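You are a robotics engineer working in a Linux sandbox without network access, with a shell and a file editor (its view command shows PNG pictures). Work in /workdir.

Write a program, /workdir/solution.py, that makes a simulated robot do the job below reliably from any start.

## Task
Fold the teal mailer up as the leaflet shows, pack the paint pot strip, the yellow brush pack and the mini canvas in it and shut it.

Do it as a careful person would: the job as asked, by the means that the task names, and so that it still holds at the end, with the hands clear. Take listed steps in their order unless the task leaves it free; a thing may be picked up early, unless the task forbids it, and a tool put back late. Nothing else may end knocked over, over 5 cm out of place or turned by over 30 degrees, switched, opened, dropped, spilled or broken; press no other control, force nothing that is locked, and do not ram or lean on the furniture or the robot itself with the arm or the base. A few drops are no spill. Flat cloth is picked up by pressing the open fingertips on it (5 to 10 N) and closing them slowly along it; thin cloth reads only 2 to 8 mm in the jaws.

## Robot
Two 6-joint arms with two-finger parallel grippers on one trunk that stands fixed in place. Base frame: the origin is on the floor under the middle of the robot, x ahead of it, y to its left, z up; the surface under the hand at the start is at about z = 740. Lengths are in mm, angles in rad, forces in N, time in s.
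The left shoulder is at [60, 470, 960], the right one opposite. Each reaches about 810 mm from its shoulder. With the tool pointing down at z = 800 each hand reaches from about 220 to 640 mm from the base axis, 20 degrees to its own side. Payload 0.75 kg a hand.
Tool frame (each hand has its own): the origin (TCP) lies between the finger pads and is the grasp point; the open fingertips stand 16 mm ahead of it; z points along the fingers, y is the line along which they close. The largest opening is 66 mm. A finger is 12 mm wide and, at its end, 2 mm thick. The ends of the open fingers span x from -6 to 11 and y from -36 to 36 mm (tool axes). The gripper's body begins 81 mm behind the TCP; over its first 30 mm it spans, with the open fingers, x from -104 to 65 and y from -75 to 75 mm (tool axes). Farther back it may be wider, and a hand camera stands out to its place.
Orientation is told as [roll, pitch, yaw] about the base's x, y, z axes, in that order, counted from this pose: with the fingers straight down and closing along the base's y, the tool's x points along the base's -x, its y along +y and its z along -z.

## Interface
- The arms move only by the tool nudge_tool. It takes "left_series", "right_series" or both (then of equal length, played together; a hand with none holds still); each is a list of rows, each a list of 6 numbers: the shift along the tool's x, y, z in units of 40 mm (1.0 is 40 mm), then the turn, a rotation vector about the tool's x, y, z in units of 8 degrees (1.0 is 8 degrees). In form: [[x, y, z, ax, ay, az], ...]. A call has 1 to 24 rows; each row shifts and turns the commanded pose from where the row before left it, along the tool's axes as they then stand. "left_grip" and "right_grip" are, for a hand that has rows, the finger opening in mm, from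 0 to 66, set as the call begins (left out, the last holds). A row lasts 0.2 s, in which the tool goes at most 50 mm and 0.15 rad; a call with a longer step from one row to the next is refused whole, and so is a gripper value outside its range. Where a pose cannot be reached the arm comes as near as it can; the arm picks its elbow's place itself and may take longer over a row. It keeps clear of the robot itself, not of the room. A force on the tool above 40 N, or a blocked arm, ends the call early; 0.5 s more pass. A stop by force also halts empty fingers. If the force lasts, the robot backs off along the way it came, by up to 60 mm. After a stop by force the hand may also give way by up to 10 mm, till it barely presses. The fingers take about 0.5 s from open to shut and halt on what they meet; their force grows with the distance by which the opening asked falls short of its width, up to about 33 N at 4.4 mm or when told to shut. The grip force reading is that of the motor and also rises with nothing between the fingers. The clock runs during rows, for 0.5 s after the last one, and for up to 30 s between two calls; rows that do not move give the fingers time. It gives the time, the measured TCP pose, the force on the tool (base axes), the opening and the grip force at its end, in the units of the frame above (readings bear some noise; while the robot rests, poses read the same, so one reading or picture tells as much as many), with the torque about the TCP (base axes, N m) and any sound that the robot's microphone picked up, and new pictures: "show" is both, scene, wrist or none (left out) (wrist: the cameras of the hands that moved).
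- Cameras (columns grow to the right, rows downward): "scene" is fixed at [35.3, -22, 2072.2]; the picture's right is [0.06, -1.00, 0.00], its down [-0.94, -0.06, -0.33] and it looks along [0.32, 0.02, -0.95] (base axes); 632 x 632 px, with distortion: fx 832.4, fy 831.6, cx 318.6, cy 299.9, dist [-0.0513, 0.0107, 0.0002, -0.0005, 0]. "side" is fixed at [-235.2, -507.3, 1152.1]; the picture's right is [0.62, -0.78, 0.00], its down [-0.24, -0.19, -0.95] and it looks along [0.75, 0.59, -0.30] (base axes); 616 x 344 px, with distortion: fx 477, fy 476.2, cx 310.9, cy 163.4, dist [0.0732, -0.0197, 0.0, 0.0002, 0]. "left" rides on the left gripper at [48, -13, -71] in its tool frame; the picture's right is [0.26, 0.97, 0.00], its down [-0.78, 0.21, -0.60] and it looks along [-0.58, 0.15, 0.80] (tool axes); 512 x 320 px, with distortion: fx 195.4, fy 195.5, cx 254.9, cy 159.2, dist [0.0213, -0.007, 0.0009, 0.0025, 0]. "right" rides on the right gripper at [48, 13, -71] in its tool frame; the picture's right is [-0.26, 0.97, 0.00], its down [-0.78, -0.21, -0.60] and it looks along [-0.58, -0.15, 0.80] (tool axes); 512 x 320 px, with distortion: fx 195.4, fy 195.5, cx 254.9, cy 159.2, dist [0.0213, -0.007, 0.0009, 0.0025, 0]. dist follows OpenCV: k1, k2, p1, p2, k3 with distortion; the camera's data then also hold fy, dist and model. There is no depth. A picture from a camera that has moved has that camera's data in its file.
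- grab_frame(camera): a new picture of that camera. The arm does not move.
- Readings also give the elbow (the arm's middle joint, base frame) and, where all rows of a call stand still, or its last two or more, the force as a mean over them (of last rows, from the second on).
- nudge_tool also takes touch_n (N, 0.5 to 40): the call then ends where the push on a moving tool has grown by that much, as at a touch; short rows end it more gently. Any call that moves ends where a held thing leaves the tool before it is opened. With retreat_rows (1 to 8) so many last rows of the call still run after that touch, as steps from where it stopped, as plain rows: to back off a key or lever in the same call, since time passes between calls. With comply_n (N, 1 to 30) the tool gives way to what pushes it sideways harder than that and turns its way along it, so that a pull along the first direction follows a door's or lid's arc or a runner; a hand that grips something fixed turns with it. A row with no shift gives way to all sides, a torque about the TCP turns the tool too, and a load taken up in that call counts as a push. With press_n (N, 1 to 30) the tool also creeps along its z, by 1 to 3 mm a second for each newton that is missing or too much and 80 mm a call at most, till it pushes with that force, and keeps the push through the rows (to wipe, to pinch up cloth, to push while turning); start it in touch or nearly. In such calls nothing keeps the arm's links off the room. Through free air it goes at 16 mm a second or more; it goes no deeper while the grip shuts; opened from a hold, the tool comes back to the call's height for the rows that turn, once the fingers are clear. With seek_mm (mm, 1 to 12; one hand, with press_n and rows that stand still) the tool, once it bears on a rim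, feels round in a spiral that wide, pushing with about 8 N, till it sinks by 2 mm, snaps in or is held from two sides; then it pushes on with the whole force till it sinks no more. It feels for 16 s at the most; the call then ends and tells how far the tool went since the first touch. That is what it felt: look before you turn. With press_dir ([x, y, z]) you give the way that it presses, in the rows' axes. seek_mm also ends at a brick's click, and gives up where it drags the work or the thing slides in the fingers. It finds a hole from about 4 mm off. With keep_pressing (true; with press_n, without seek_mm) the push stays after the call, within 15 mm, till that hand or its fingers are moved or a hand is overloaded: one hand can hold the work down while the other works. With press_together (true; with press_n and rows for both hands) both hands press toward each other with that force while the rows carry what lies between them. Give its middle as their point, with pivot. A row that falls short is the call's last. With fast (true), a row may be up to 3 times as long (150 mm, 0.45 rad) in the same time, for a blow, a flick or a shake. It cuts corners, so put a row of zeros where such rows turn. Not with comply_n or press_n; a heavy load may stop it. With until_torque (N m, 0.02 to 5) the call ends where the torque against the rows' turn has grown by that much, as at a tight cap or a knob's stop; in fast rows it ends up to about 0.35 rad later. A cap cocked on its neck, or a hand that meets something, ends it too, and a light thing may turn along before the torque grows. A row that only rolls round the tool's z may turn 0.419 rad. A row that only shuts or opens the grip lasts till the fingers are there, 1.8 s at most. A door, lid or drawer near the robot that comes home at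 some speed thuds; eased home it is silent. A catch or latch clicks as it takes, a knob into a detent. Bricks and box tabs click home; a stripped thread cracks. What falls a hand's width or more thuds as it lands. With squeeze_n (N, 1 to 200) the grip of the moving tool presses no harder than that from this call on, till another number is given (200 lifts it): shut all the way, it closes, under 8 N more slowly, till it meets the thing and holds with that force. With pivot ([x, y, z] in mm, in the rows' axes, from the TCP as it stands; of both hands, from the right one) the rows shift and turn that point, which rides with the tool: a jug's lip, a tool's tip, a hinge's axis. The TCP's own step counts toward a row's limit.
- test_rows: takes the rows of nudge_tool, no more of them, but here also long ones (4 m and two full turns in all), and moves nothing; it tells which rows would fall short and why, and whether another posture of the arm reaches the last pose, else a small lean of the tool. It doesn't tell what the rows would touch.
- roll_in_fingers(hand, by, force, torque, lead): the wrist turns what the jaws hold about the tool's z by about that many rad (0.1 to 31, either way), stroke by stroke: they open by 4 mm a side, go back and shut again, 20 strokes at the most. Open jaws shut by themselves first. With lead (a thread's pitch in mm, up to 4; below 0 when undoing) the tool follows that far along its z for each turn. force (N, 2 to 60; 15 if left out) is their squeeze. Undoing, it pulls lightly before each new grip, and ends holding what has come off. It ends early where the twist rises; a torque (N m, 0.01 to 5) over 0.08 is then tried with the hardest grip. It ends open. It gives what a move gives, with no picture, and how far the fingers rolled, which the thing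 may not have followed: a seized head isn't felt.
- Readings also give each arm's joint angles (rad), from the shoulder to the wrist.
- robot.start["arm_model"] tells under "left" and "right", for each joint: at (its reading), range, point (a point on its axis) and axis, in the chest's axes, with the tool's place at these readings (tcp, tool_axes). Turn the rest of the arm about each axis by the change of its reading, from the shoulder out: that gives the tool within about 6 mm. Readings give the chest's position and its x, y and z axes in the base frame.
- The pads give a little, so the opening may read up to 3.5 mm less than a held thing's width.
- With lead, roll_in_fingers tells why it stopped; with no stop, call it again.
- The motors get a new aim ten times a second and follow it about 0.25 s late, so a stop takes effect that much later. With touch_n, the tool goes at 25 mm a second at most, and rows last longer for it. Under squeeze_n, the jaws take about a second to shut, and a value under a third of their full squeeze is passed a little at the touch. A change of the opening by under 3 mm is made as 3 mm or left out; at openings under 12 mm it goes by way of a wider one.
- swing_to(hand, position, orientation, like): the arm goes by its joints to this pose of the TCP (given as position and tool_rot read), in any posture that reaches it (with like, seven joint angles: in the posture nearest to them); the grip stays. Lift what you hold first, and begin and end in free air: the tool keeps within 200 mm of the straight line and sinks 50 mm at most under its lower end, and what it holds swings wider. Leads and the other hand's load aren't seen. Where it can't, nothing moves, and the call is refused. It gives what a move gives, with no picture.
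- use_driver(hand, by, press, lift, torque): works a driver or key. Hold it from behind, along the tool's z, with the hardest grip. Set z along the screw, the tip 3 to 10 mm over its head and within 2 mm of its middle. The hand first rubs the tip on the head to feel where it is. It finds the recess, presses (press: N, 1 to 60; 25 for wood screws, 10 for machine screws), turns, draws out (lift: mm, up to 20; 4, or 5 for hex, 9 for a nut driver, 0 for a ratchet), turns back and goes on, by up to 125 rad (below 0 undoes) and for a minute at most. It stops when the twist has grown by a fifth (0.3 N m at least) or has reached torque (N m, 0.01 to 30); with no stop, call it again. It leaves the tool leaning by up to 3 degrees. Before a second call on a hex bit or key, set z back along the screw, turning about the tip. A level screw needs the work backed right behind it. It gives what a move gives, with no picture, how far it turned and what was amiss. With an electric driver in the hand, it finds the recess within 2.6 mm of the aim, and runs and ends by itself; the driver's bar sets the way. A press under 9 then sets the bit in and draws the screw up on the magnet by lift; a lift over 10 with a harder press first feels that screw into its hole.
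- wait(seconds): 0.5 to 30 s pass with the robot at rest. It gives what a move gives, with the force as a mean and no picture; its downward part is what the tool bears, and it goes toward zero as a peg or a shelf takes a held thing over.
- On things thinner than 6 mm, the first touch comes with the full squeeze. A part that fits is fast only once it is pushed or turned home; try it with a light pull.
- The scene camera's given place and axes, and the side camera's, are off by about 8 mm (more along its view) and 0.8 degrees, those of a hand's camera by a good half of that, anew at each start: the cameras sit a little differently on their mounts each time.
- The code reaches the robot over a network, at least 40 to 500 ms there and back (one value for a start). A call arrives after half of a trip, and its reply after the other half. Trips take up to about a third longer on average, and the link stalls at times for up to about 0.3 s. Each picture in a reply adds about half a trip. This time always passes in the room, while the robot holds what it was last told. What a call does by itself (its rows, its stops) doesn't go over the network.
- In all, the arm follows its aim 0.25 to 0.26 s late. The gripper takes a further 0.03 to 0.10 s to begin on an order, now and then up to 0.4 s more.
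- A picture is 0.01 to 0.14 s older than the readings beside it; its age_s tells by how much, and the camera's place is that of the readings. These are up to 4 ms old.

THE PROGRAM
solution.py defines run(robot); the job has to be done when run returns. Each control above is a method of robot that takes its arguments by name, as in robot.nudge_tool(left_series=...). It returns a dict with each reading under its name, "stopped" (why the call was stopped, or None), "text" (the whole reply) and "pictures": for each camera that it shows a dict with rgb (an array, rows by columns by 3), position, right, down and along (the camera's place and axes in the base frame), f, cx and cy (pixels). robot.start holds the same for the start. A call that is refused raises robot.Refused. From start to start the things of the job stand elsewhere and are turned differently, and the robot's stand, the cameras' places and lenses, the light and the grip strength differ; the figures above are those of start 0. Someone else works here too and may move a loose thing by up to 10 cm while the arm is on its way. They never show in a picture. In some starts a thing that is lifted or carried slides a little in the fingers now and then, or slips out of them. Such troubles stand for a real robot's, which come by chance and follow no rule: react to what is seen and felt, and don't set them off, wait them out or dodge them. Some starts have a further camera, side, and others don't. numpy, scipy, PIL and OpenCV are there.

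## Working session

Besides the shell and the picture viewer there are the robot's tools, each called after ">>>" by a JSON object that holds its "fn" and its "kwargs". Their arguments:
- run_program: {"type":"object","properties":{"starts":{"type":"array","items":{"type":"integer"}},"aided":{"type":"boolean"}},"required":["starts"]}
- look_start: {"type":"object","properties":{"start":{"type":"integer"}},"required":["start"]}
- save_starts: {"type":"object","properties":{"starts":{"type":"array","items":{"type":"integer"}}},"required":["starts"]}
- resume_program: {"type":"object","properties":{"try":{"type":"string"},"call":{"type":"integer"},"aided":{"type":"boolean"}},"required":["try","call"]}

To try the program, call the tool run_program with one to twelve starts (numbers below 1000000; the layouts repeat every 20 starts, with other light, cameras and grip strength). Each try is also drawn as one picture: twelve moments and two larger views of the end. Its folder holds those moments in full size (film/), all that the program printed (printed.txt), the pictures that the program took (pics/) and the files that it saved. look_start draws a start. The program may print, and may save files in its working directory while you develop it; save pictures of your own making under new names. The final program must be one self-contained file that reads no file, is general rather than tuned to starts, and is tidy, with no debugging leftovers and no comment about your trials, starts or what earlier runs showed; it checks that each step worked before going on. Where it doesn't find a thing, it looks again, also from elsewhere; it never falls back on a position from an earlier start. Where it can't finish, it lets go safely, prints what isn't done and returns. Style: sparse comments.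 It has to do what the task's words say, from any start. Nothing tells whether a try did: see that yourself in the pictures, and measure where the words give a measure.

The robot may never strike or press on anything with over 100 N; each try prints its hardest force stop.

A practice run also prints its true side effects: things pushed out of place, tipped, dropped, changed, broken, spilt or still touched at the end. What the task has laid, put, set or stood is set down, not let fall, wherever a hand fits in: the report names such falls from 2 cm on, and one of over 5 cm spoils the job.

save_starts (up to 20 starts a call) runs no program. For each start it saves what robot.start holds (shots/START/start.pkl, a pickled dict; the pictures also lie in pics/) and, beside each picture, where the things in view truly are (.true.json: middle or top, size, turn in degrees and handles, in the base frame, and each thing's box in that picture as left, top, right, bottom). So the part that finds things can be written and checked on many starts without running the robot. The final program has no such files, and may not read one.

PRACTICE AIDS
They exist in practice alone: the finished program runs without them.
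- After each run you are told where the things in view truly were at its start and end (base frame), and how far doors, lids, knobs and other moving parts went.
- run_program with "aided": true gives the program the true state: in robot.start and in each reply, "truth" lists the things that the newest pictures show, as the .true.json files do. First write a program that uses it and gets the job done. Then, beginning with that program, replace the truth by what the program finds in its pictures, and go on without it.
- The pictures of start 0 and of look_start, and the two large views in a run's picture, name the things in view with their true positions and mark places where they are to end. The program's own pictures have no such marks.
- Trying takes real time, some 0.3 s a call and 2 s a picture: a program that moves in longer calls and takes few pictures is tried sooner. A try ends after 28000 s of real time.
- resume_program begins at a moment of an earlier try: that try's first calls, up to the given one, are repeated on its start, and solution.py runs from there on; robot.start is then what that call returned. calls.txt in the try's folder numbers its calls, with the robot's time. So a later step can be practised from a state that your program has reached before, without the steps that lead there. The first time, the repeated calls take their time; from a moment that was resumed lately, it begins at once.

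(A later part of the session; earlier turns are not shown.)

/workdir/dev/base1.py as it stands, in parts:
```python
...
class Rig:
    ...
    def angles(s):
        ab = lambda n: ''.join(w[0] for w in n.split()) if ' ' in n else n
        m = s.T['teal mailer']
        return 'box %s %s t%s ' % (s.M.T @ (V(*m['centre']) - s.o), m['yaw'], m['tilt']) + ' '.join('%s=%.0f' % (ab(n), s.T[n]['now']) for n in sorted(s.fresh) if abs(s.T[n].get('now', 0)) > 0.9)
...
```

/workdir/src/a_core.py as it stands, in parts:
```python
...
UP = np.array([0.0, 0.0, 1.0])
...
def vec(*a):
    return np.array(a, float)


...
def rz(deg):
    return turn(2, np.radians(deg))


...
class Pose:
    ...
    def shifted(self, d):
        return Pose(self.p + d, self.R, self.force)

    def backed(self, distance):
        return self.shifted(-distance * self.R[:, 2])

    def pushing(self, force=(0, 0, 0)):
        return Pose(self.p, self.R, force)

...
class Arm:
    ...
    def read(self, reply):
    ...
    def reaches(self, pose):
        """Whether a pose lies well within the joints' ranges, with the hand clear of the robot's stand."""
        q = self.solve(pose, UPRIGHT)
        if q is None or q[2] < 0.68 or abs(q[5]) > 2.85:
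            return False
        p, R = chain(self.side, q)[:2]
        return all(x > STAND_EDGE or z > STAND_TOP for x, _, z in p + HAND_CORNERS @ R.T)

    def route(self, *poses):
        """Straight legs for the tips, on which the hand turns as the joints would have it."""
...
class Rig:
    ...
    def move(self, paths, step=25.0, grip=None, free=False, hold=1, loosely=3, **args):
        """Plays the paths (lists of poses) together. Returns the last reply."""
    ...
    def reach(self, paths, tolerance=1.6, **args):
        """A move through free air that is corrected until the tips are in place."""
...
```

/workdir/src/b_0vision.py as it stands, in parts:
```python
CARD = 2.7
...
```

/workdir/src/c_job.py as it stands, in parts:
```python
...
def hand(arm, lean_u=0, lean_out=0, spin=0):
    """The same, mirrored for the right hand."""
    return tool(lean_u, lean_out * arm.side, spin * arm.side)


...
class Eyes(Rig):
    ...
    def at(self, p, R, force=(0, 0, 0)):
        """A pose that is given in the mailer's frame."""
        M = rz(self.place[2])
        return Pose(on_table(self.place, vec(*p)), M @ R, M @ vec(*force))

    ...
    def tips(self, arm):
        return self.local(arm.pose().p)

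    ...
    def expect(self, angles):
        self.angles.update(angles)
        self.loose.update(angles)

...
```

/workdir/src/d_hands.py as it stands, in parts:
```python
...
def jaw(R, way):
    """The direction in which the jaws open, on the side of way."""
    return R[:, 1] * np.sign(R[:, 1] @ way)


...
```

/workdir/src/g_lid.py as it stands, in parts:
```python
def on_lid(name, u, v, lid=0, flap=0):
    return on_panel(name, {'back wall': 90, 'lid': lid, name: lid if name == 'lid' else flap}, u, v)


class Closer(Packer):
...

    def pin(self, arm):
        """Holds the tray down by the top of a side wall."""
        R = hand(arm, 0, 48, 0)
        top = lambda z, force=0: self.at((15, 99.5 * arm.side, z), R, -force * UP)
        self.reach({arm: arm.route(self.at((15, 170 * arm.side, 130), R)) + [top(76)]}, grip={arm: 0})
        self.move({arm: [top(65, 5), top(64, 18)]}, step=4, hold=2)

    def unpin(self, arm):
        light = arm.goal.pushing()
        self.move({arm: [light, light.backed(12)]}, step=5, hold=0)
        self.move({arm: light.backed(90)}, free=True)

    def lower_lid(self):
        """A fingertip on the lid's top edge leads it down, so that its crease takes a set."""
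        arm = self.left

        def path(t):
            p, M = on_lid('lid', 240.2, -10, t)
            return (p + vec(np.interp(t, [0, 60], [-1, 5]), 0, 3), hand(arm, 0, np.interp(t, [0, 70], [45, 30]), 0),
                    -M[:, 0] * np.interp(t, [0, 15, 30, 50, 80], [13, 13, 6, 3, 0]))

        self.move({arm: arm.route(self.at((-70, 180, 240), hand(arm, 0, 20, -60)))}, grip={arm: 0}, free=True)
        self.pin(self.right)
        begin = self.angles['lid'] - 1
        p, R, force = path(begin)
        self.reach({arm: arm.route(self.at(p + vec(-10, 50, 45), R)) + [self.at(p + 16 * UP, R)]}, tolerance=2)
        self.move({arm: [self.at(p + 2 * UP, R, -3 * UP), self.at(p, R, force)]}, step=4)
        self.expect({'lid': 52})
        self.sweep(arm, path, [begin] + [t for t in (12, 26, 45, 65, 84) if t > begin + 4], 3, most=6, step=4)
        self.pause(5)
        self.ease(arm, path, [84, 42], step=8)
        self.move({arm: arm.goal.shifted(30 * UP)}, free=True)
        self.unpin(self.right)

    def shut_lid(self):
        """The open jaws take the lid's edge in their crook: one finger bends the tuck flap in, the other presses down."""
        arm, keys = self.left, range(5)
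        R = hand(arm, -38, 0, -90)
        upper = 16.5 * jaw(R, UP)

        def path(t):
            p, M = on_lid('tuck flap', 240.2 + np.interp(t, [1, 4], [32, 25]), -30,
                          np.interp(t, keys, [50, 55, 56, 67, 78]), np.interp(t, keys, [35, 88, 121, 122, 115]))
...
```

```bash
cd /workdir; cat src/b_0vision.py src/dbg.py; cat dev/logs.py
```

```text
CARD = 2.7
HALF_OUTLINE = [(-110, 0), (-113, 7), (-120, 10), (-120, 101), (-117.8, 102), (-116, 133), (-102, 157), (-67, 157),
                (-61.5, 155), (-61.5, 163), (-58, 164), (-55, 226.7), (55, 226.7), (58, 164), (61.5, 163),
                (61.5, 155), (67, 157), (102, 157), (116, 133), (118, 102), (122, 95), (125, 100), (129, 107.5),
                (136, 117), (148, 127.5), (172, 141.5), (216, 141.5), (233, 94), (240.5, 93), (241, 88), (274, 88),
                (283, 85.5), (289.5, 79), (292, 70), (292, 0)]
OUTLINE = np.array(HALF_OUTLINE + [(u, -v) for u, v in HALF_OUTLINE[-2:0:-1]], float)

SIDES = {1: 'left', -1: 'right'}


class Panel:
    """A panel of the flat blank: u runs from the front wall to the lid, v to the left."""

    def __init__(self, parent, hinge, outward, outline):
        self.parent, self.outline = parent, np.array(outline, float)
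        self.corners = np.concatenate([np.linspace(a, b, int(norm(b - a) / 60) + 1, endpoint=False)
                                       for a, b in zip(self.outline, np.roll(self.outline, -1, 0))])
        self.hinge, self.outward = vec(*hinge, CARD / 2), vec(*outward, 0)


def make_panels():
    whole = lambda half: half + [(u, -v) for u, v in half[::-1] if v]
    panels = {
        'base': Panel(None, (0, 0), (0, 0), whole([(-61.5, 103.2), (61.5, 103.2)])),
        'front wall': Panel('base', (-61.5, 0), (-1, 0),
                            whole([(-110, 0), (-113, 7), (-120, 10), (-120, 100), (-61.5, 100)])),
        'back wall': Panel('base', (61.5, 0), (1, 0), whole([(61.5, 100), (120.4, 100)])),
        'lid': Panel('back wall', (120.4, 0), (1, 0), whole([(120.4, 92), (240.2, 92)])),
        'tuck flap': Panel('lid', (240.2, 0), (1, 0), whole([(240.2, 88), (274, 88), (283, 85.5), (289.5, 79),
                                                             (292, 70)]))}
    ear = [(64, 100), (67, 157), (102, 157), (116, 133), (118, 100)]
    wing = [(123, 92), (125, 100), (129, 107.5), (136, 117), (148, 127.5), (172, 141.5), (216, 141.5), (233, 92)]
    for s, side in SIDES.items():
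        for name, parent, hinge, outline in (
                ('front ear', 'front wall', 100, [(-u, v) for u, v in ear]),
                ('back ear', 'back wall', 100, ear),
                ('outer wall', 'base', 103.2, [(-61.5, 103.2), (-61.5, 162.4), (61.5, 162.4), (61.5, 103.2)]),
                ('wall top', side + ' outer wall', 162.4, [(-60, 162.4), (-58, 169.1), (58, 169.1), (60, 162.4)]),
                ('inner wall', side + ' wall top', 169.1, [(-58, 169.1), (-55, 226.7), (55, 226.7), (58, 169.1)]),
                ('lid wing', 'lid', 92, wing)):
            panels[side + ' ' + name] = Panel(parent, (0, s * hinge), (0, s), [(u, s * v) for u, v in outline])
    return panels


PANELS = make_panels()


def folded(angles):
    """For each panel the turn and shift that take it from the flat blank to its folded place."""
    frames = {'base': (np.eye(3), np.zeros(3))}
    for name, panel in PANELS.items():
        if panel.parent:
            R, t = frames[panel.parent]
            E = turn(1, -panel.outward[0] * np.radians(angles.get(name, 0))) if panel.outward[0] else \
                turn(0, panel.outward[1] * np.radians(angles.get(name, 0)))
            frames[name] = R @ E, t + R @ (panel.hinge - E @ panel.hinge)
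    return frames


def colour_features(rgb):
    """Red over blue, green over red and brightness, as logarithms."""
    r, g, b = np.log(rgb + 10).transpose(2, 0, 1)
    return np.dstack([r - b, g - r, (r + g + b) / 3])


class View:
    """A picture with the best known pose of its camera. card is 1 on teal, -1 on the backdrop and near 0 elsewhere."""

    def __init__(self, picture, place, axes):
        self.lens = {k: picture[k] for k in ('f', 'cx', 'cy')}
        self.lens.update(fy=picture.get('fy', picture['f']), dist=picture.get('dist', np.zeros(5)))
        self.c, self.R = place, axes
        self.rgb = cv2.GaussianBlur(picture['rgb'].astype(np.float32), (0, 0), 0.7)
        self.table = self.table_colour()
        warm, _, light = (colour_features(self.rgb) - self.table).transpose(2, 0, 1)
        teal = (self.rgb[..., 1] - self.rgb[..., 0]) / (self.rgb[..., 1] + self.rgb[..., 0] + 20)
        backdrop = (teal < 0.03) & (((warm > -0.17) & (light > -1.1)) | (light > -0.2))
        self.card = np.float32(np.where(teal > 0.12, 1, np.where(backdrop, -1, 0.1 * (light < -1.4))))

    def hide(self, balls):
        """Leaves out what lies behind these balls."""
        hidden = np.zeros(self.card.shape, np.uint8)
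        for middle, radius in balls:
            if self.depth(middle) > 1.2 * radius:
                cv2.circle(hidden, tuple(int(x) for x in np.clip(self.project(middle), -9000, 9000)),
                           int(self.lens['f'] * radius / self.depth(middle)), 1, -1)
        self.card[hidden > 0], self.rgb[hidden > 0] = 0, 0

    def project(self, points, nudge=None):
        c, R = (self.c, self.R) if nudge is None else (self.c + nudge[:3], expm(nudge[3:]) @ self.R)
        X = (points - c) @ R
        depth = np.maximum(X[..., 2], 1)
        x, y = X[..., 0] / depth, X[..., 1] / depth
        k1, k2, p1, p2, k3 = self.lens['dist']
        r2 = np.minimum(x * x + y * y, 3.2)
        g = 1 + r2 * (k1 + r2 * (k2 + r2 * k3))
        return np.stack([self.lens['f'] * (x * g + 2 * p1 * x * y + p2 * (r2 + 2 * x * x)) + self.lens['cx'],
                         self.lens['fy'] * (y * g + p1 * (r2 + 2 * y * y) + 2 * p2 * x * y) + self.lens['cy']], -1)

    def depth(self, points):
        return (points - self.c) @ self.R[:, 2]

    def mm_per_pixel(self, place):
        return norm(self.c - vec(place[0], place[1], TABLE + 30)) / self.lens['f']

    def nudge(self, d):
        self.c, self.R = self.c + d[:3], expm(d[3:]) @ self.R

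    def table_colour(self):
        features = colour_features(self.rgb[::4, ::4]).reshape(-1, 3)
        warm, green, light = features.T
        table = (warm > 0.25) & (warm < 1.2) & (green < 0) & (green > -0.45) & (light > 4.4)
        return np.float32(np.median(features[table], 0) if table.sum() > 200 else (0.5, -0.2, 5))

    def from_above(self, image, middle, half, res, z):
        """The image as it lies on the level z: rows run along x, columns along y."""
        ticks = np.arange(-half, half + 1e-6, res)
        x, y = np.meshgrid(middle[0] + ticks, middle[1] + ticks, indexing='ij')
        points = np.stack([x, y, np.full_like(x, z)], -1)
        pixels = np.where(self.depth(points)[..., None] > 20, self.project(points), -9)
        return sample(image, pixels)


def sample(image, pixels):
    pixels = pixels.astype(np.float32)
    return cv2.remap(image, pixels[..., 0], pixels[..., 1], cv2.INTER_LINEAR, borderValue=(np.nan,) * 4)


def along_polygon(corners, spacing):
    """Points on a polygon's sides, and the sides' directions."""
    points, ways = [], []
    for a, b in zip(corners, np.roll(corners, -1, 0)):
        n = int(norm(b - a) / spacing)
        points += [a + (b - a) * (i + 0.5) / n for i in range(n)]
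        ways += [unit(b - a)] * n
    return np.array(points), np.array(ways)


def on_table(place, points):
    """From the mailer's frame (x, y, yaw in degrees) to the base frame."""
    return vec(place[0], place[1], TABLE) + points @ rz(place[2]).T


def search_blank(view, middle, half, yaws):
    """Coarse place of the flat blank, by matching its shape."""
    res = 5.0
    card = np.nan_to_num(view.from_above(view.card, middle, half, res, TABLE + CARD))
    area, pad, best = np.sum(card > 0.5), 66, (0, None)
    score = np.pad(np.where(card < 0, card / 2, card * (card > 0.5)), pad)
    for yaw in yaws:
        shape = np.zeros((2 * pad + 1,) * 2, np.uint8)
        corners = OUTLINE @ rz(yaw)[:2, :2].T / res + pad
        cv2.fillPoly(shape, [np.round(corners[:, ::-1] * 16).astype(np.int32)], 1, shift=4)
        match = cv2.matchTemplate(score, shape.astype(np.float32), cv2.TM_CCORR)
        i, j = np.unravel_index(match.argmax(), match.shape)
        if match[i, j] > best[0]:
            best = match[i, j], vec(middle[0] - half + i * res, middle[1] - half + j * res, yaw)
    return best[1] if best[0] > max(0.6 * area, 400) else None


def edge_normals(view, points, ways):
    at = view.project(points)
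    t = view.project(points + ways) - at
    return at, np.c_[-t[:, 1], t[:, 0]] / (np.linalg.norm(t, axis=1)[:, None] + 1e-9)


def card_edges(view, at, normal, radius):
    """Where the card ends and the backdrop begins, looked for along each outward normal."""
    d = np.arange(-radius - 3, radius + 3.01, 0.5)
    lines = at[:, None] + normal[:, None] * d[None, :, None]
    red, card = sample(view.rgb, lines)[..., 0], sample(view.card, lines)
    rise = (red[:, 8:-4] - red[:, 4:-8]) / (np.maximum(red[:, 12:], red[:, 8:-4]) + 60)
    ok = (card[:, :-12] > 0.05) & (card[:, 12:] < -0.5)
    score = np.nan_to_num(rise) * (1 - 0.3 * (d[6:-6] / radius) ** 2)
    k, i = np.clip((score * ok).argmax(1), 1, score.shape[1] - 2), np.arange(len(at))
    a, b, c = score[i, k - 1], score[i, k], score[i, k + 1]
    offset = d[6:-6][k] + 0.25 * np.clip((c - a) / (2 * b - a - c + 1e-9), -1, 1)
    return ok[i, k] & (b > 0.08) & (b >= np.maximum(a, c)), at + normal * offset[:, None]


def fit_camera_to_blank(view, place, radii=(16, 11, 7, 4, 3, 3)):
    """Moves the view's camera till the blank's outline fits. Returns the fit's information matrix."""
    flat, ways = along_polygon(OUTLINE, 4)
    points = on_table(place, np.c_[flat, np.full(len(flat), CARD)])
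    ways = np.c_[ways, np.zeros(len(ways))] @ rz(place[2]).T
    outward = np.cross([0, 0, 1.0], ways)
    scale = vec(1, 1, 1, 0.005, 0.005, 0.005)
    for radius in radii:
        at, normal = edge_normals(view, points, ways)
        normal *= np.sign(np.sum(normal * (view.project(points + outward) - at), 1))[:, None]
        good, target = card_edges(view, at, normal, radius)
        good &= view.depth(points) > 20
        if good.sum() < 50:
            return None
        damping = 0.3 if radius > 8 else 0.02
        fit = least_squares(lambda x: np.r_[np.sum((view.project(points[good], x * scale) - target[good])
                                                   * normal[good], 1), x * damping],
                            np.zeros(6), loss='cauchy', f_scale=max(0.5, radius / 5))
        view.nudge(fit.x * scale)
    if np.median(np.abs(fit.fun[:-6])) > 0.5:
        return None
    J = fit.jac / scale
    return J.T @ J


def sight_blank(view, place, half=450, spread=9):
    """The camera's pose in the blank's frame and the weight of that measurement, or None."""
    found = search_blank(view, place, half, place[2] + np.arange(-spread, spread + 1, 3))
    if found is None:
        return None
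    c, R = view.c, view.R
    information = fit_camera_to_blank(view, found)
    if information is None:
        return None
    rays = (on_table(found, np.array([[0, 0, 0], [0, 99, 0], [0, -99, 0]])) - view.c) @ view.R @ R.T
    middle, a, b = c + rays * (TABLE - c[2]) / rays[:, 2:]
    seen = vec(middle[0], middle[1], np.degrees(np.arctan2(b[0] - a[0], a[1] - b[1])))
    M = rz(found[2])
    frame = np.kron(np.eye(2), M)
    floor = np.diag(np.r_[[0.7] * 3, np.radians([0.2] * 3)] ** 2)
    covariance = frame.T @ np.linalg.inv(information) @ frame * 4 + floor
    return (M.T @ (view.c - vec(found[0], found[1], TABLE)), M.T @ view.R,
            np.linalg.inv(np.linalg.cholesky(covariance)), seen)


def sight_error(sight, c, R, place):
    M = rz(place[2])
    return sight[2] @ np.r_[M.T @ (c - vec(place[0], place[1], TABLE)) - sight[0], logm(M.T @ R @ sight[1].T)]


import pickle, time, base64, zlib, traceback
np.set_printoptions(precision=1, suppress=True, linewidth=220)
REF = {'teal mailer': (0, 0), 'back wall': (91.1, 0), 'front wall': (-90.9, 0), 'lid': (180.4, 0), 'tuck flap': (266, 0)}
for _n, _s in (('left', 1), ('right', -1)):
    REF.update({_n + ' back ear': (89.7, _s * 127.3), _n + ' front ear': (-89.7, _s * 127.3), _n + ' inner wall': (0, _s * 198.35), _n + ' outer wall': (0, _s * 133), _n + ' wall top': (0, _s * 165.8), _n + ' lid wing': (181.7, _s * 113.8)})
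ab = lambda n: ''.join(w[0] for w in n.split()) if ' ' in n else n
SHOW = False
STOP_AFTER = None
MAX_TRIES = 3


class Halt(Exception): pass


class Dbg(Job):
    def __init__(s, robot):
        s.n = 0; s.T = {}; s.fresh = set(); s.log = []; s.lines = []; s.fix = None; s.verbose = True; s.tries = {}
        super().__init__(robot)
        s.note(robot.start)

    def note(s, r):
        for t in r.get('truth', []): s.T[t['name'].replace('teal mailer ', '')] = t
        s.fresh = {t['name'].replace('teal mailer ', '') for t in r.get('truth', [])}

    def call(s, name, **args):
        h = s.heard
        where = [f.name for f in traceback.extract_stack()[:-1] if f.name not in ('call', 'move', 'reach', 'wrapped', '<lambda>', '<listcomp>', 'look')][-2:]
        if SHOW and name == 'nudge_tool' and 'show' not in args and (SHOW is True or set(where) & set(SHOW)): args['show'] = 'wrist'
        try: r = super().call(name, **args)
        except s.robot.Refused as e: s.say('REFUSED', name, e); raise
        s.n += 1; s.note(r); s.reply = r
        if r['stopped']: s.say('STOP', where, r['stopped'][:90])
        if s.heard != h: s.say('SOUND', where[-1], s.heard[len(h):])
        pics = {k: {**p, 'rgb': cv2.imencode('.jpg', p['rgb'], [1, 97, cv2.IMWRITE_JPEG_SAMPLING_FACTOR, cv2.IMWRITE_JPEG_SAMPLING_FACTOR_444])[1]} for k, p in (r.get('pictures') or {}).items()}
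        s.log.append(dict(n=s.n, name=name, where=where, text=r['text'], t=r.get('t'), **{a.name: dict(q=a.q, aim=a.aim, cmd=a.command, way=a.way, felt=a.felt, w=a.width, goal=(a.goal.p, a.goal.R, a.goal.force), cal=a.cal, mount=a.mount) for a in s.arms}, truth=r.get('truth'), pictures=pics or None, scene_fix=s.scene_fix, place=s.place, angles=dict(s.angles), loose=set(s.loose), fix=s.fix))
        if name == 'nudge_tool' and s.place is not None and s.fix is not None:
            s.rep('/'.join(where), *[a for a in s.arms if a.name + '_series' in args], quiet=True)
        return r

    def say(s, *a, quiet=False):
        line = '%d ' % s.n + ' '.join(str(x) for x in a); s.lines.append(('  ' if quiet else '') + line)
        if s.verbose and not quiet: print(line)

    def true_place(s):
        if s.fix is None:
            names = [n for n in s.fresh if n in REF]
            a = np.array([complex(*REF[n]) for n in names]); b = np.array([complex(*s.T[n]['centre'][:2]) for n in names])
            r = np.sum((b - b.mean()) * np.conj(a - a.mean())); r /= abs(r); o = b.mean() - r * a.mean()
            p = vec(o.real, o.imag, np.degrees(np.angle(r)))
            dy = s.place[2] - p[2]; s.fix = vec(*(s.place[:2] - rz(dy)[:2, :2] @ p[:2]), dy)
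        m = s.T['teal mailer']
        return s.fixed(vec(*m['centre'][:2], (m['yaw'] + 270) % 360 - 180))

    def fixed(s, p): return vec(*(rz(s.fix[2])[:2, :2] @ p[:2] + s.fix[:2]), p[2] + s.fix[2])

    def truth(s):
        if not s.T or not s.fresh: return ''
        m = s.T['teal mailer']; d = s.true_place() - s.place
        return 'box %s t%s z%d ' % (np.round(np.r_[rz(-s.place[2])[:2, :2] @ d[:2], d[2]]).astype(int), m['tilt'], m['centre'][2] - 741) + ' '.join('%s=%.0f' % (ab(n), s.T[n]['now']) for n in sorted(s.fresh) if abs(s.T[n].get('now', 0)) > 1.5 and (n in s.loose or abs(s.T[n]['now'] - s.angles[n]) > 4))

    def rep(s, tag, *arms, quiet=False):
        M = rz(s.place[2]); o = tag + ' '; I = lambda v: str(np.round(v).astype(int))
        for a in arms:
            p = a.pose().p
            o += '%s %s e%s F%s w%.1f | ' % (a.name[0].upper(), I(s.local(p)), I(M.T @ (p - a.goal.p)), I(M.T @ a.felt), a.width)
        s.say(o + s.truth(), quiet=quiet)

    def snap(s, *cams):
        for c in cams: s.call('grab_frame', camera=c)
        s.say('snap', s.truth())

    def calibrate(s):
        super().calibrate()
        if s.T: s.true_place()
        s.say('cal', s.place, s.fix)

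    def item(s, name):
        t = s.T[name]; return s.fixed(vec(*t['centre'][:2], t['yaw']))

    def item_error(s, name, p):
        if name not in s.T: return ''
        t = s.item(name); return 'err %s %d%s' % (np.round(rz(-t[2])[:2, :2] @ (p - t)[:2]), (p[2] - t[2] + 90) % 180 - 90, '' if name in s.fresh else ' (stale)')

    def locate(s, name):
        n = s.n; p = super().locate(name); s.say('locate', ab(name), np.round(p), s.item_error(name, p), s.n - n, quiet=s.n - n < 2); return p

    def spot(s, arm, name, *a, **k):
        p = super().spot(arm, name, *a, **k); s.say('spot', ab(name), np.round(p), s.item_error(name, p), quiet=True); return p

    def attempt(s, what, action):
        s.tries[what] = s.tries.get(what, 0) + 1
        if s.tries[what] > MAX_TRIES: raise Halt('tries')
        s.say('>', what, quiet=True)
        def wrapped():
            try: action()
            except Exception as e: s.say('TROUBLE', str(e)[:80], [(f.name, f.lineno) for f in traceback.extract_tb(e.__traceback__)][1:-1], quiet=isinstance(e, Failed)); raise
        before = {n: s.T[n].get('now', 0) for n in s.T}
        super().attempt(what, wrapped)
        o = ''
        if s.T:
            d = s.true_place() - s.place
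            o = 'err%s ' % np.round(d).astype(int) + ' '.join('%s=%.0f/%.0f' % (ab(n), s.T[n]['now'], s.angles[n]) for n in HINGES if n in s.T and (abs(s.T[n]['now'] - before.get(n, 0)) > 6 or abs(s.T[n]['now'] - s.angles[n]) > 12))
            for n in SIZES:
                if n in what and 'pack' in what[:5]: p = s.item(n); o += ' item %s yaw %d z%d tilt %s' % (np.round(s.local(vec(*p[:2], 0))[:2]), (p[2] - s.place[2]) % 180 - 90, s.T[n]['centre'][2] - 740, s.T[n]['tilt'])
        s.say(what.replace('the ', '').replace('making room at', 'aside')[:18], np.round(s.place).astype(int), o)
        s.checkpoint(str(s.n))
        if STOP_AFTER and STOP_AFTER in what: raise Halt('stop')

    def save(s):
        pickle.dump(s.log, open('log.pkl', 'wb')); open('lines.txt', 'w').write('\n'.join(s.lines) + '\n')

    def checkpoint(s, tag):
        skip = ('robot', 'log', 'lines', 'left', 'right', 'arms', 'reply')
        plain = lambda a: {k: ((v.p, v.R, v.force) if isinstance(v, Pose) else v) for k, v in a.__dict__.items()}
        d = dict(job={k: v for k, v in s.__dict__.items() if k not in skip}, left=plain(s.left), right=plain(s.right))
        open('state_%s.txt' % tag, 'w').write('STATE = %r\n' % base64.b64encode(zlib.compress(pickle.dumps(d))).decode())

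    @classmethod
    def restore(cls, robot, state):
        d = pickle.loads(zlib.decompress(base64.b64decode(state)))
        s = cls.__new__(cls); s.angles = dict.fromkeys(HINGES, 0.); s.loose = set(); s.items = {}; s.packed = set(); s.done = []
        s.__dict__.update(d['job']); s.robot = robot; s.log = []; s.lines = []; s.tries = {}
        for h in ('left', 'right'):
            a = Arm.__new__(Arm); a.lost = False; a.__dict__.update(d[h]); a.goal = Pose(*a.goal); setattr(s, h, a)
        s.arms = s.left, s.right
        return s


STATE = None
def experiment(j): j.work()
def run(robot):
    j = Dbg.restore(robot, STATE) if STATE else Dbg(robot)
    try:
        experiment(j)
        j.say('FINISHED')
    except (Halt, Failed) as e:
        j.say('HALT', e)
    except Exception:
        j.say(traceback.format_exc()[-600:])
    j.save()
exec(open('/workdir/dev/lib.py').read())
import zlib, base64
def mounts(s=16):
    st=start(s); return {h:Arm(h,st) for h in ('left','right')}
def decode(p):
    return {**p,'rgb':cv2.imdecode(p['rgb'],1)} if p['rgb'].ndim<3 else p
def getlog(run): return pickle.load(open(f'/workdir/runs/{run}/log.pkl','rb'))
def views(run, cams=('scene','left','right'), calls=None):
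    s=int(run.split('start')[1]); log=getlog(run)
    arms=mounts(s%20)
    T={}
    for e in log:
        for t in e['truth'] or []: T[t['name'].replace('teal mailer ','')]=t
        if calls is not None and e['n'] not in calls: continue
        for cam,p in (e['pictures'] or {}).items():
            if cam not in cams: continue
            p=decode(p)
            for h,a in arms.items():
                a.cal=e[h]['cal']; a.q=e[h]['q']; a.width=e[h]['w']
                if 'mount' in e[h]: a.mount=e[h]['mount']
            if cam=='scene': v=rawview(p); v.nudge(e['scene_fix'])
            elif cam=='side': v=rawview(p)
            else:
                a=arms[cam]; v=View(p,*a.camera_pose(a.joints_of(p)))
            for h,a in arms.items(): v.hide(a.balls() if h!=cam else [])
            v.raw=p['rgb']; v.cam=cam; v.n=e['n']; v.T=dict(T); v.place=e['place']; v.e=e
            yield v
def tplace(v,name):
    fix=v.e['fix'] if v.e.get('fix') is not None else np.zeros(3); t=v.T[name]
    return vec(*(rz(fix[2])[:2,:2]@t['centre'][:2]+fix[:2]),t['yaw']+fix[2])
def crop(v,place,half=300,size=300,z=60):
    c=v.project(on_table(place,vec(0,0,z))); r=half*v.lens['f']/v.depth(on_table(place,vec(0,0,z)))
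    M=np.float32([[size/2/r,0,size/2-c[0]*size/2/r],[0,size/2/r,size/2-c[1]*size/2/r]])
    return cv2.warpAffine(v.raw,M,(size,size)),M
def label(im,t):
    im=np.ascontiguousarray(im); cv2.putText(im,str(t),(2,12),0,0.45,(255,0,255),1); return im
```

```bash
cd /workdir; ls runs | tail -8; awk '$1>=570' runs/062_start2/lines.txt | cut -c1-230 | head -90
```

```text
060_start19
060_start2
060_start5
061_start5
062_start16
062_start19
062_start2
062_start5
570 lowering lid [412   3  -1] err[0 1 1] lid=50/56
  570 > shutting the lid
  571 attempt/shut_lid L [-91 150 191] e[-1  0  1] F[ 0 -1  2] w33.1 | box [0 1 1] t0 z0 llw=91 lid=50 rlw=91 tf=66
  572 shut_lid/pin R [ 16 -99  77] e[1 1 1] F[-4 -2  2] w0.0 | box [0 1 1] t0 z0 llw=91 lid=50 rlw=91 tf=66
  573 shut_lid/pin R [ 14 -99  63] e[-1  1 -1] F[-2 -2 20] w0.0 | box [0 1 1] t0 z0 llw=91 lid=50 rlw=91 tf=66
  574 attempt/shut_lid L [-49 -25 146] e[ 0  5 -6] F[-2  5  1] w33.1 | box [0 1 1] t0 z0 llw=91 lid=50 rlw=91 tf=66
  575 attempt/shut_lid L [-48 -29 151] e[ 1  1 -1] F[-1  6  0] w33.1 | box [0 1 1] t0 z0 llw=91 lid=50 rlw=91 tf=66
  576 attempt/shut_lid L [-50 -33 117] e[-5 -3  2] F[-6  9  4] w32.7 | R [ 14 -99  63] e[-1  1 -1] F[ 4  0 18] w0.0 | box [0 1 1] t0 z1 llw=91 lid=58 rlw=91 tf=72
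  577 attempt/shut_lid L [-24 -30 111] e[4 0 4] F[-6  8  2] w33.4 | R [ 12 -99  61] e[-3  0 -3] F[ 1 -2 19] w0.0 | box [23  1 -7] t0 z0 llw=91 lid=61 rlw=91 tf=82
  578 attempt/shut_lid L [-28 -29 105] e[ 0  1 -3] F[-2  0  2] w33.1 | R [  14 -100   61] e[-1  0 -3] F[-3 -4 19] w0.0 | box [23  1 -7] t0 z0 llw=91 lid=63 rlw=91 tf=82
  579 attempt/shut_lid L [-31 -30  91] e[2 0 1] F[-1 -1  4] w33.4 | R [  15 -100   61] e[ 0  0 -3] F[ 2 -1 11] w0.0 | box [23  1 -7] t0 z0 llw=91 lid=70 rlw=91 tf=82
  580 attempt/shut_lid L [-38 -29  68] e[ 1  1 -3] F[ 0 -2  3] w33.1 | R [  14 -100   61] e[-1 -1 -3] F[ 1 -1 12] w0.0 | box [23  1 -7] t0 z0 llw=91 lid=80 rlw=91 tf=71
  581 attempt/shut_lid L [-48 -29  76] e[ 1  1 -3] F[-3  8  1] w33.1 | R [  16 -101   61] e[ 1 -2 -3] F[ 0  0 10] w0.0 | box [23  1 -7] t0 z0 llw=91 lid=80 rlw=91 tf=66
  582 attempt/shut_lid L [-57 -28  75] e[ 3  2 -2] F[ 6 -8  0] w44.5 | box [23  1 -7] t0 z0 llw=91 lid=80 rlw=91 tf=66
  583 attempt/shut_lid L [-59 -27  62] e[1 3 2] F[-2  5 14] w44.1 | box [23  1 -7] t0 z0 llw=91 lid=87 rlw=91 tf=45
  584 attempt/shut_lid L [-59 -27  61] e[1 3 2] F[-1  4 23] w44.5 | box [23  1 -7] t0 z0 llw=91 lid=87 rlw=91 tf=33
  585 attempt/shut_lid L [-110   40  170] e[0 0 0] F[ 4 -6  0] w44.1 | box [23  1 -7] t0 z0 llw=91 lid=54 rlw=91 tf=53
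  586 attempt/shut_lid L [-110   40  170] e[0 0 0] F[ 3 -6  0] w44.1 | box [23  1 -7] t0 z0 llw=91 lid=54 rlw=91 tf=53
  587 shut_lid/unpin R [  15 -106   71] e[ 0  2 -1] F[ 3  3 -2] w0.0 | box [23  1 -7] t0 z0 llw=91 lid=54 rlw=91 tf=53
  588 shut_lid/unpin R [  15 -166  124] e[0 0 0] F[ 5  2 -3] w0.0 | box [23  1 -7] t0 z0 llw=91 lid=54 rlw=91 tf=53
  589 attempt/survey L [-76 298 172] e[-2 -1  2] F[ 3 -2  0] w44.1 | R [ -65 -302  171] e[ 1 -1  1] F[5 1 0] w0.0 | box [23  1 -7] t0 z0 llw=91 rlw=91
592 shutting lid [435   4  -9] err[ 0 -1  1] tf=53/55 llw=91/79
  592 > shutting the lid
  593 attempt/shut_lid L [-90 149 192] e[ 0 -1  2] F[0 0 2] w33.1 | box [ 0 -1  1] t0 z0 llw=91 lid=54 rlw=91 tf=53
  594 shut_lid/pin R [ 15 -99  77] e[0 1 1] F[-3 -4  2] w0.0 | box [ 0 -1  1] t0 z0 llw=91 lid=54 rlw=91 tf=53
  595 shut_lid/pin R [ 16 -99  77] e[1 1 1] F[-5 -3  2] w0.0 | box [ 0 -1  1] t0 z0 llw=91 lid=54 rlw=91 tf=53
  596 shut_lid/pin R [ 15 -99  76] e[0 1 0] F[0 0 1] w0.0 | box [ 0 -1  1] t0 z0 llw=91 lid=54 rlw=91 tf=53
  597 shut_lid/pin R [  15 -100   62] e[ 0 -1 -2] F[-1 -2 21] w0.0 | box [ 0 -1  1] t0 z0 llw=91 lid=54 rlw=91 tf=53
  598 attempt/shut_lid L [-49 -30 152] e[ 0  0 -1] F[-2  6  0] w33.1 | box [ 0 -1  1] t0 z0 llw=91 lid=54 rlw=91 tf=53
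  599 attempt/shut_lid L [-47 -32 114] e[-3 -2 -1] F[-5  7  2] w33.4 | R [  14 -100   62] e[-1 -1 -2] F[ 3  0 18] w0.0 | box [ 0 -1  1] t0 z0 llw=91 lid=58 rlw=91 tf=75
  600 attempt/shut_lid L [-33 -36 111] e[-4 -6  3] F[-8  5  3] w33.4 | R [  14 -101   62] e[-1 -1 -2] F[ 3 -1 18] w0.0 | box [ 0 -1  1] t0 z0 llw=91 lid=59 rlw=91 tf=102
  601 attempt/shut_lid L [-28 -34 111] e[ 0 -4  3] F[-8  5  2] w33.4 | R [  11 -100   61] e[-4  0 -3] F[ 1 -3 20] w0.0 | box [ 3  1 -1] t0 z0 llw=91 lid=58 rlw=91 tf=105
  602 attempt/shut_lid L [-33 -30  90] e[1 0 0] F[-3 -2  3] w33.8 | R [  12 -100   61] e[-3  0 -3] F[ 3 -2 20] w0.0 | box [ 3  1 -1] t0 z0 llw=91 lid=69 rlw=91 tf=108
  603 attempt/shut_lid L [-38 -29  69] e[ 1  1 -2] F[-3 -2  4] w32.3 | R [  12 -100   61] e[-3 -1 -3] F[-2 -2 18] w0.0 | box [ 3  1 -1] t0 z0 llw=91 lid=81 rlw=91 tf=102
  604 attempt/shut_lid L [-47 -26  75] e[ 1  4 -5] F[-4  6  1] w31.5 | R [  15 -101   61] e[ 0 -2 -3] F[-3 -2 11] w0.0 | box [ 3  1 -1] t0 z0 llw=91 lid=81 rlw=91 tf=97
  605 attempt/shut_lid L [-57 -26  73] e[ 2  4 -4] F[ 7 -7 -1] w44.5 | box [ 3  1 -1] t0 z0 llw=91 lid=81 rlw=91 tf=97
  606 attempt/shut_lid L [-61 -25  54] e[-1  5 -6] F[-3  4  8] w44.5 | box [ 3  1 -1] t0 z0 llw=91 lid=91 rlw=91 tf=88
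  607 attempt/shut_lid L [-61 -25  54] e[-1  5 -5] F[-1  3 20] w44.5 | box [ 3  1 -1] t0 z0 llw=91 lid=91 rlw=91 tf=88
  608 attempt/shut_lid L [-111   39  170] e[-1 -1  0] F[ 4 -4 -1] w44.5 | box [ 3  1 -1] t0 z0 lid=91 rlw=91 tf=88
  609 attempt/shut_lid L [-111   39  169] e[-1 -1 -1] F[ 4 -6  0] w44.5 | box [ 3  1 -1] t0 z0 lid=91 rlw=91 tf=88
  610 shut_lid/unpin R [  14 -108   70] e[-1  0 -2] F[ 4  3 -3] w0.0 | box [ 3  2 -1] t0 z0 lid=91 rlw=91 tf=88
  611 shut_lid/unpin R [  15 -167  123] e[ 0 -1 -1] F[ 3  3 -2] w0.0 | box [ 3  2 -1] t0 z0 llw=91 lid=91 rlw=91 tf=88
  612 attempt/survey L [-118  285  170] e[-2  0  0] F[ 5 -1  0] w44.5 | R [ -22 -309  170] e[ 1 -2  0] F[ 4  1 -1] w0.0 | box [ 3  2 -1] t0 z0 llw=91 rlw=91
615 shutting lid [438   7 -10] err[ 0 -1  0] lid=91/86 tf=88/89 llw=91/79
615 FINISHED
```

```bash
cd /workdir; ls runs/062_start2 runs/062_start2/film | head -70; ls dev
```

```text
runs/062_start2:
calls.txt
film
film.png
lines.txt
log.pkl
pics
printed.txt
solution.py
state_101.txt
state_147.txt
state_159.txt
state_184.txt
state_216.txt
state_252.txt
state_285.txt
state_317.txt
state_351.txt
state_377.txt
state_415.txt
state_449.txt
state_47.txt
state_471.txt
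state_497.txt
state_524.txt
state_548.txt
state_570.txt
state_592.txt
state_615.txt
state_67.txt
state_80.txt

runs/062_start2/film:
00_0s.png
01_80s.png
02_187s.png
03_340s.png
04_549s.png
05_744s.png
06_888s.png
07_968s.png
08_986s.png
09_1053s.png
10_1186s.png
11_1341s.png
base0.py
base1.py
dry.py
e1.py
e2.py
e3.py
e4.py
e5.py
ed.py
hand.py
kin0.py
lib.py
logs.py
mk
mont.py
opt.py
prim.py
scan.py
stages.py
tr.py
vis0.py
x1.py
x10.py
x11.py
x12.py
x13.py
x14.py
x15.py
x16.py
x17.py
x18.py
x19.py
x2.py
x20.py
x21.py
x22.py
x23.py
x24.py
x25.py
x26.py
x27.py
x28.py
x29.py
x3.py
x30.py
x31.py
x32.py
x33.py
x34.py
x35.py
x4.py
x5.py
x6.py
x7.py
x8.py
x9.py
```

View /workdir/runs/062_start2/film.png

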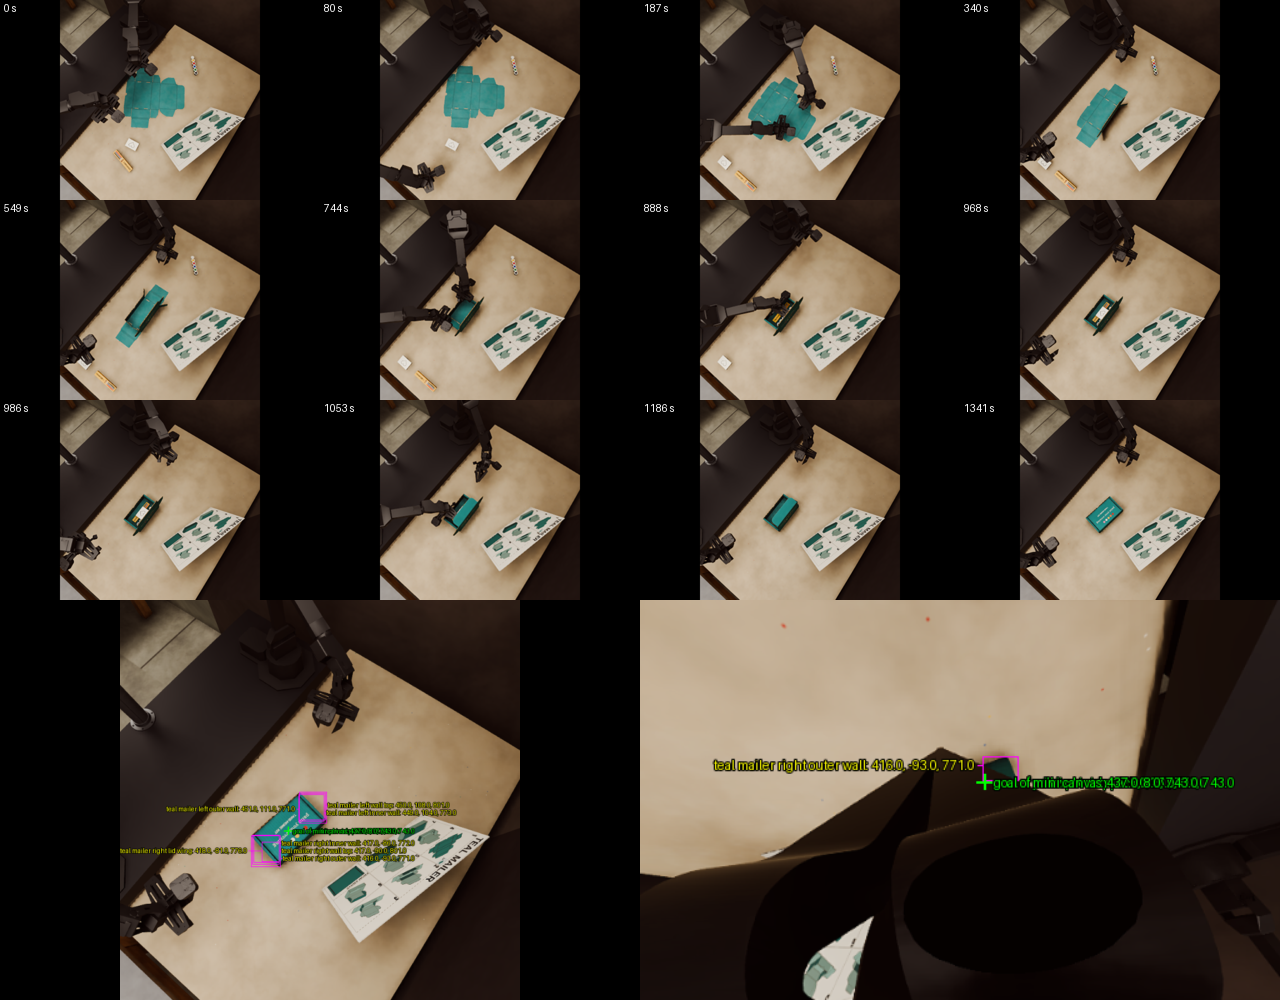

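```bash
cd /workdir; ls tmp | head -80; ls start0/pics; cat dev/lib.py
```

```text
all1.png
all2.png
avg.npy
fing.pkl
leaf.png
m.png
m2.png
o.png
ortho.py
pnp.pkl
t1.py
t2.py
t3.py
t4.py
t5.py
t6.py
t7.py
t8.py
tab.py
tab2.py
v.png
000_left.json
000_left.png
000_right.json
000_right.png
000_scene.json
000_scene.png
000_side.json
000_side.png
import pickle, json, glob, sys, time
for f in sorted(glob.glob('/workdir/src/[a-h]_*.py')): exec(compile(open(f).read(), f, 'exec'))
np.set_printoptions(precision=1, suppress=True, linewidth=200)
def start(s): return pickle.load(open(f'/workdir/shots/{s}/start.pkl','rb'))
def truth(s,cam='scene'):
    t=json.load(open(f'/workdir/shots/{s}/pics/000_{cam}.true.json')); t=t if isinstance(t,list) else t.get('things',t)
    return {e['name']:e for e in t}
def rawview(p): return View(p,p['position'],camera_axes(p))
def grid(ims,n,path='/workdir/tmp/v.png'):
    ims=list(ims); ims+=[ims[0]*0]*(-len(ims)%n)
    cv2.imwrite(path,np.vstack([np.hstack(ims[i:i+n]) for i in range(0,len(ims),n)])[...,::-1])
```

View /workdir/tmp/leaf.png

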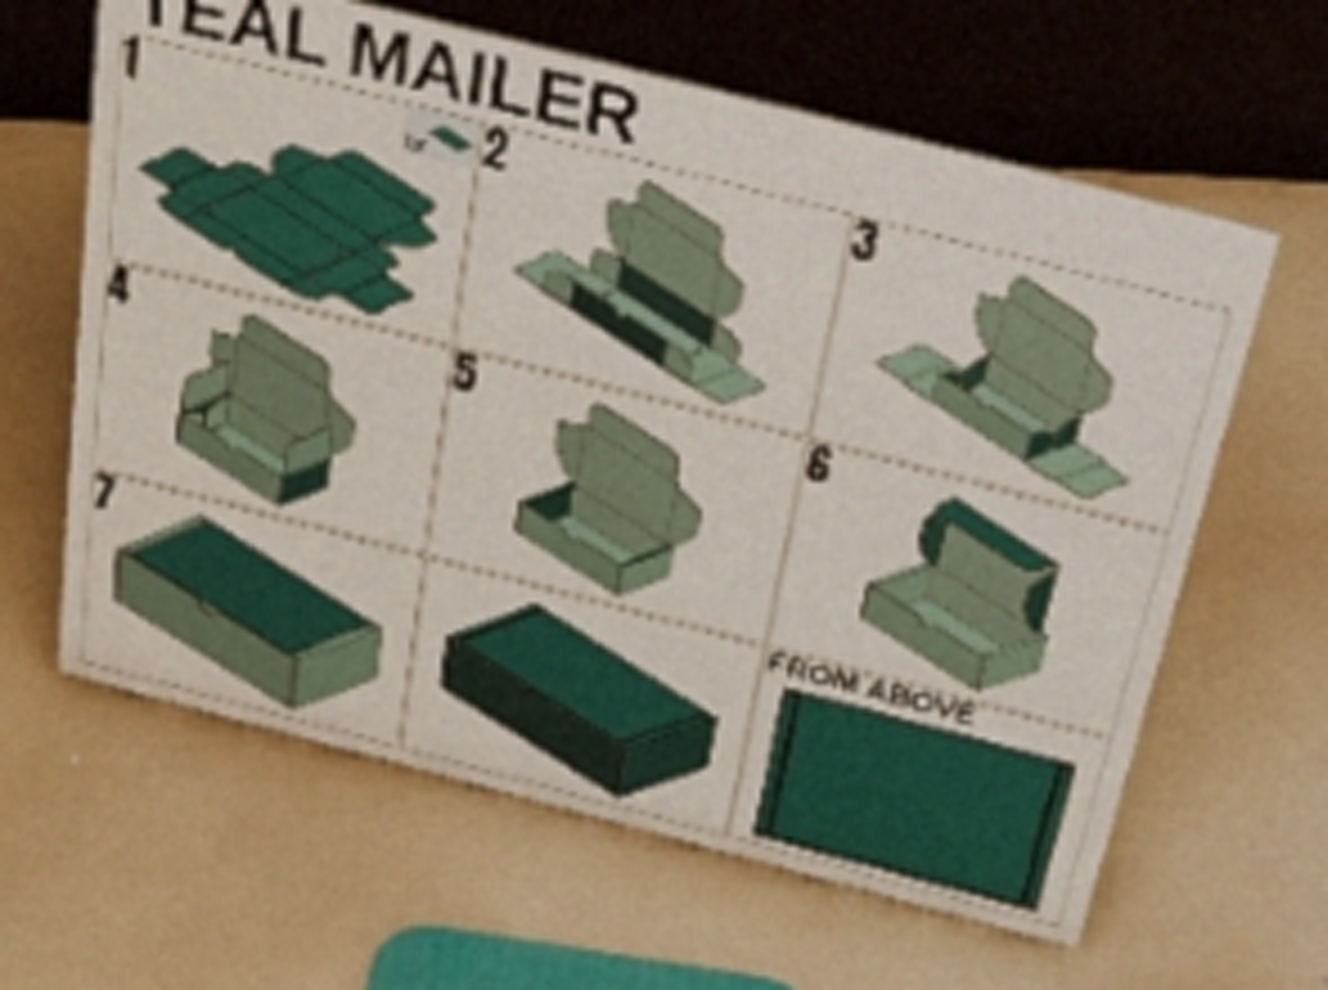

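```bash
cd /workdir; cat dev/ed.py; cat > tmp/p.py <<'EOF'
exec(open('/workdir/dev/ed.py').read())
f='/workdir/src/g_lid.py'
s=open(f).read()
a=s.index('    def pin(self, arm):'); b=s.index('    def lower_lid(self):')
s=s[:a]+s[b:]
s=s.replace('''        self.pin(self.right)
        begin = self.angles['lid'] - 1''','''        begin = self.angles['lid'] - 1''')
s=s.replace('''        self.move({arm: arm.goal.shifted(30 * UP)}, free=True)
        self.unpin(self.right)
''','''        self.move({arm: arm.goal.shifted(30 * UP)}, free=True)
''')
a=s.index('    def shut_lid(self):')
s=s[:a]+'''    def back_up(self, v):
        """Puts the right hand's fingertips behind the back wall. Returns their pose there."""
        arm = self.right
        for lean in (35, 45, 55, 62):
            R = hand(arm, 10, lean, -90)
            if arm.reaches(self.at((80, v, 48), R)):
                break
        behind = self.at((65, v, 48), R)
        self.reach({arm: arm.route(self.at((78, v, 48), R).backed(120)) + [self.at((78, v, 48), R)]}, grip={arm: 0})
        self.reach({arm: behind}, step=5)
        return behind

    def shut_lid(self):
        """The open jaws take the lid's edge in their crook: one finger bends the tuck flap in, the other presses down."""
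        (left, right), v = self.arms, -25
        R = hand(left, -38, 0, -90)
        half = 18 * jaw(R, UP)

        def crook(lid, inward):
            p, M = on_lid('lid', 240.2 - inward, v, lid)
            return p - M[:, 2] * CARD / 2 - half - M[:, 0] * 2 * (half @ -M[:, 0]) * -1 * -1

        self.move({left: left.route(self.at((-90, 150, 190), hand(left, -30, 5, -90)))}, grip={left: 36}, free=True)
        behind = self.back_up(v)
        p = crook(43, -24)
        self.reach({left: left.route(self.at(p + vec(-15, 0, 25), R)) + [self.at(p, R)]}, tolerance=3)
        extra, shift = np.zeros(3), np.zeros(3)
        for lid, inward, push, down in ((55, -3, 2, 1), (57, 12, 4, 1), (57, 24, 4, 1), (58, 24, 4, 1), (67, 23, 4, 2), (76, 15, 3, 3)):
            p, force = crook(lid, inward), vec(push, 0, -down) + extra
            brace = rz(self.place[2]) @ vec(-0.6 * max(force[0], 0), 0, 0)
            self.move({left: self.at(p + shift, R, force), right: behind.pushing(brace)}, step=5)
            shift[0] = self.tips(right)[0] - 65
            extra = np.clip(extra + (p + shift - self.tips(left)) * (0.45, 0.2, 0.3), -7, 7)
        self.expect({'lid': 90, 'tuck flap': 88})
        R = hand(left, -8, 0, -90)
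        ahead = jaw(R, vec(1, 0, 0))
        self.move({left: self.at(p + shift + half - 18 * ahead + vec(-6, 0, 1), R, -3 * UP),
                   right: self.at(self.tips(right), rz(-self.place[2]) @ behind.R)}, step=5)
        on_top = lambda z, force=0: self.at(vec(-38, v, z) + shift - 22 * ahead, R, -force * UP)
        self.move({left: on_top(80, 3)}, grip={left: 44}, step=5)
        self.move({left: on_top(63, 8)}, step=4, hold=2)
        self.move({left: on_top(62, 18)}, step=5, hold=12)
        away = right.goal.shifted((12, 0, 0))
        self.move({left: [on_top(66), on_top(100), self.at((-110, 40, 170), R)], right: [away, away, away.backed(120)]}, step=8)
'''
s=s.replace(" - half - M[:, 0] * 2 * (half @ -M[:, 0]) * -1 * -1"," - half + 2 * M[:, 0] * (half @ M[:, 0])")
open(f,'w').write(s)
EOF
python3 tmp/p.py; cat > tmp/t9.py <<'EOF'
exec(open('/workdir/dev/lib.py').read())
class A: side=1
R=hand(A,-38,0,-90); half=18*jaw(R,UP)
for lid,inward in ((43,-24),(55,-3),(57,24),(67,23),(76,15)):
    p,M=on_lid('lid',240.2-inward,-25,lid)
    c=p - M[:, 2] * CARD / 2 - half + 2 * M[:, 0] * (half @ M[:, 0])
    h=on_lid('lid',240.2,-25,lid)[0]
    lo,up=c-half-h,c+half-h
    print(c,'lower a,n',-lo@M[:,0],-lo@M[:,2],'upper',-up@M[:,0],-up@M[:,2])
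EOF
python3 tmp/t9.py
```

```text
def sub(f,a,b,n=None):
    f='/workdir/src/'+f; s=open(f).read(); assert a in s,(f,a); open(f,'w').write(s.replace(a,b))
def between(f,a,b,new):
    f='/workdir/src/'+f; s=open(f).read(); i=s.index(a); k=s.index(b,i) if b else len(s); open(f,'w').write(s[:i]+new+s[k:])
[-47.6 -25.  153. ] lower a,n -24.0 -34.51300913130288 upper -20.862393261084303 1.3499999999999603
[-43.9 -25.  114.7] lower a,n -2.9999999999999956 -33.0769712146693 upper 7.525381370018526 1.349999999999979
[-22.5 -25.   96.1] lower a,n 24.000000000000007 -32.6886687215754 upper 35.72045356045764 1.350000000000005
[-25.2 -25.   81.4] lower a,n 23.000000000000007 -30.13630945701825 upper 40.453146328868144 1.3500000000000016
[-32.5 -25.   70.5] lower a,n 14.999999999999991 -27.018387129841987 upper 37.16381311172369 1.3500000000000025
```

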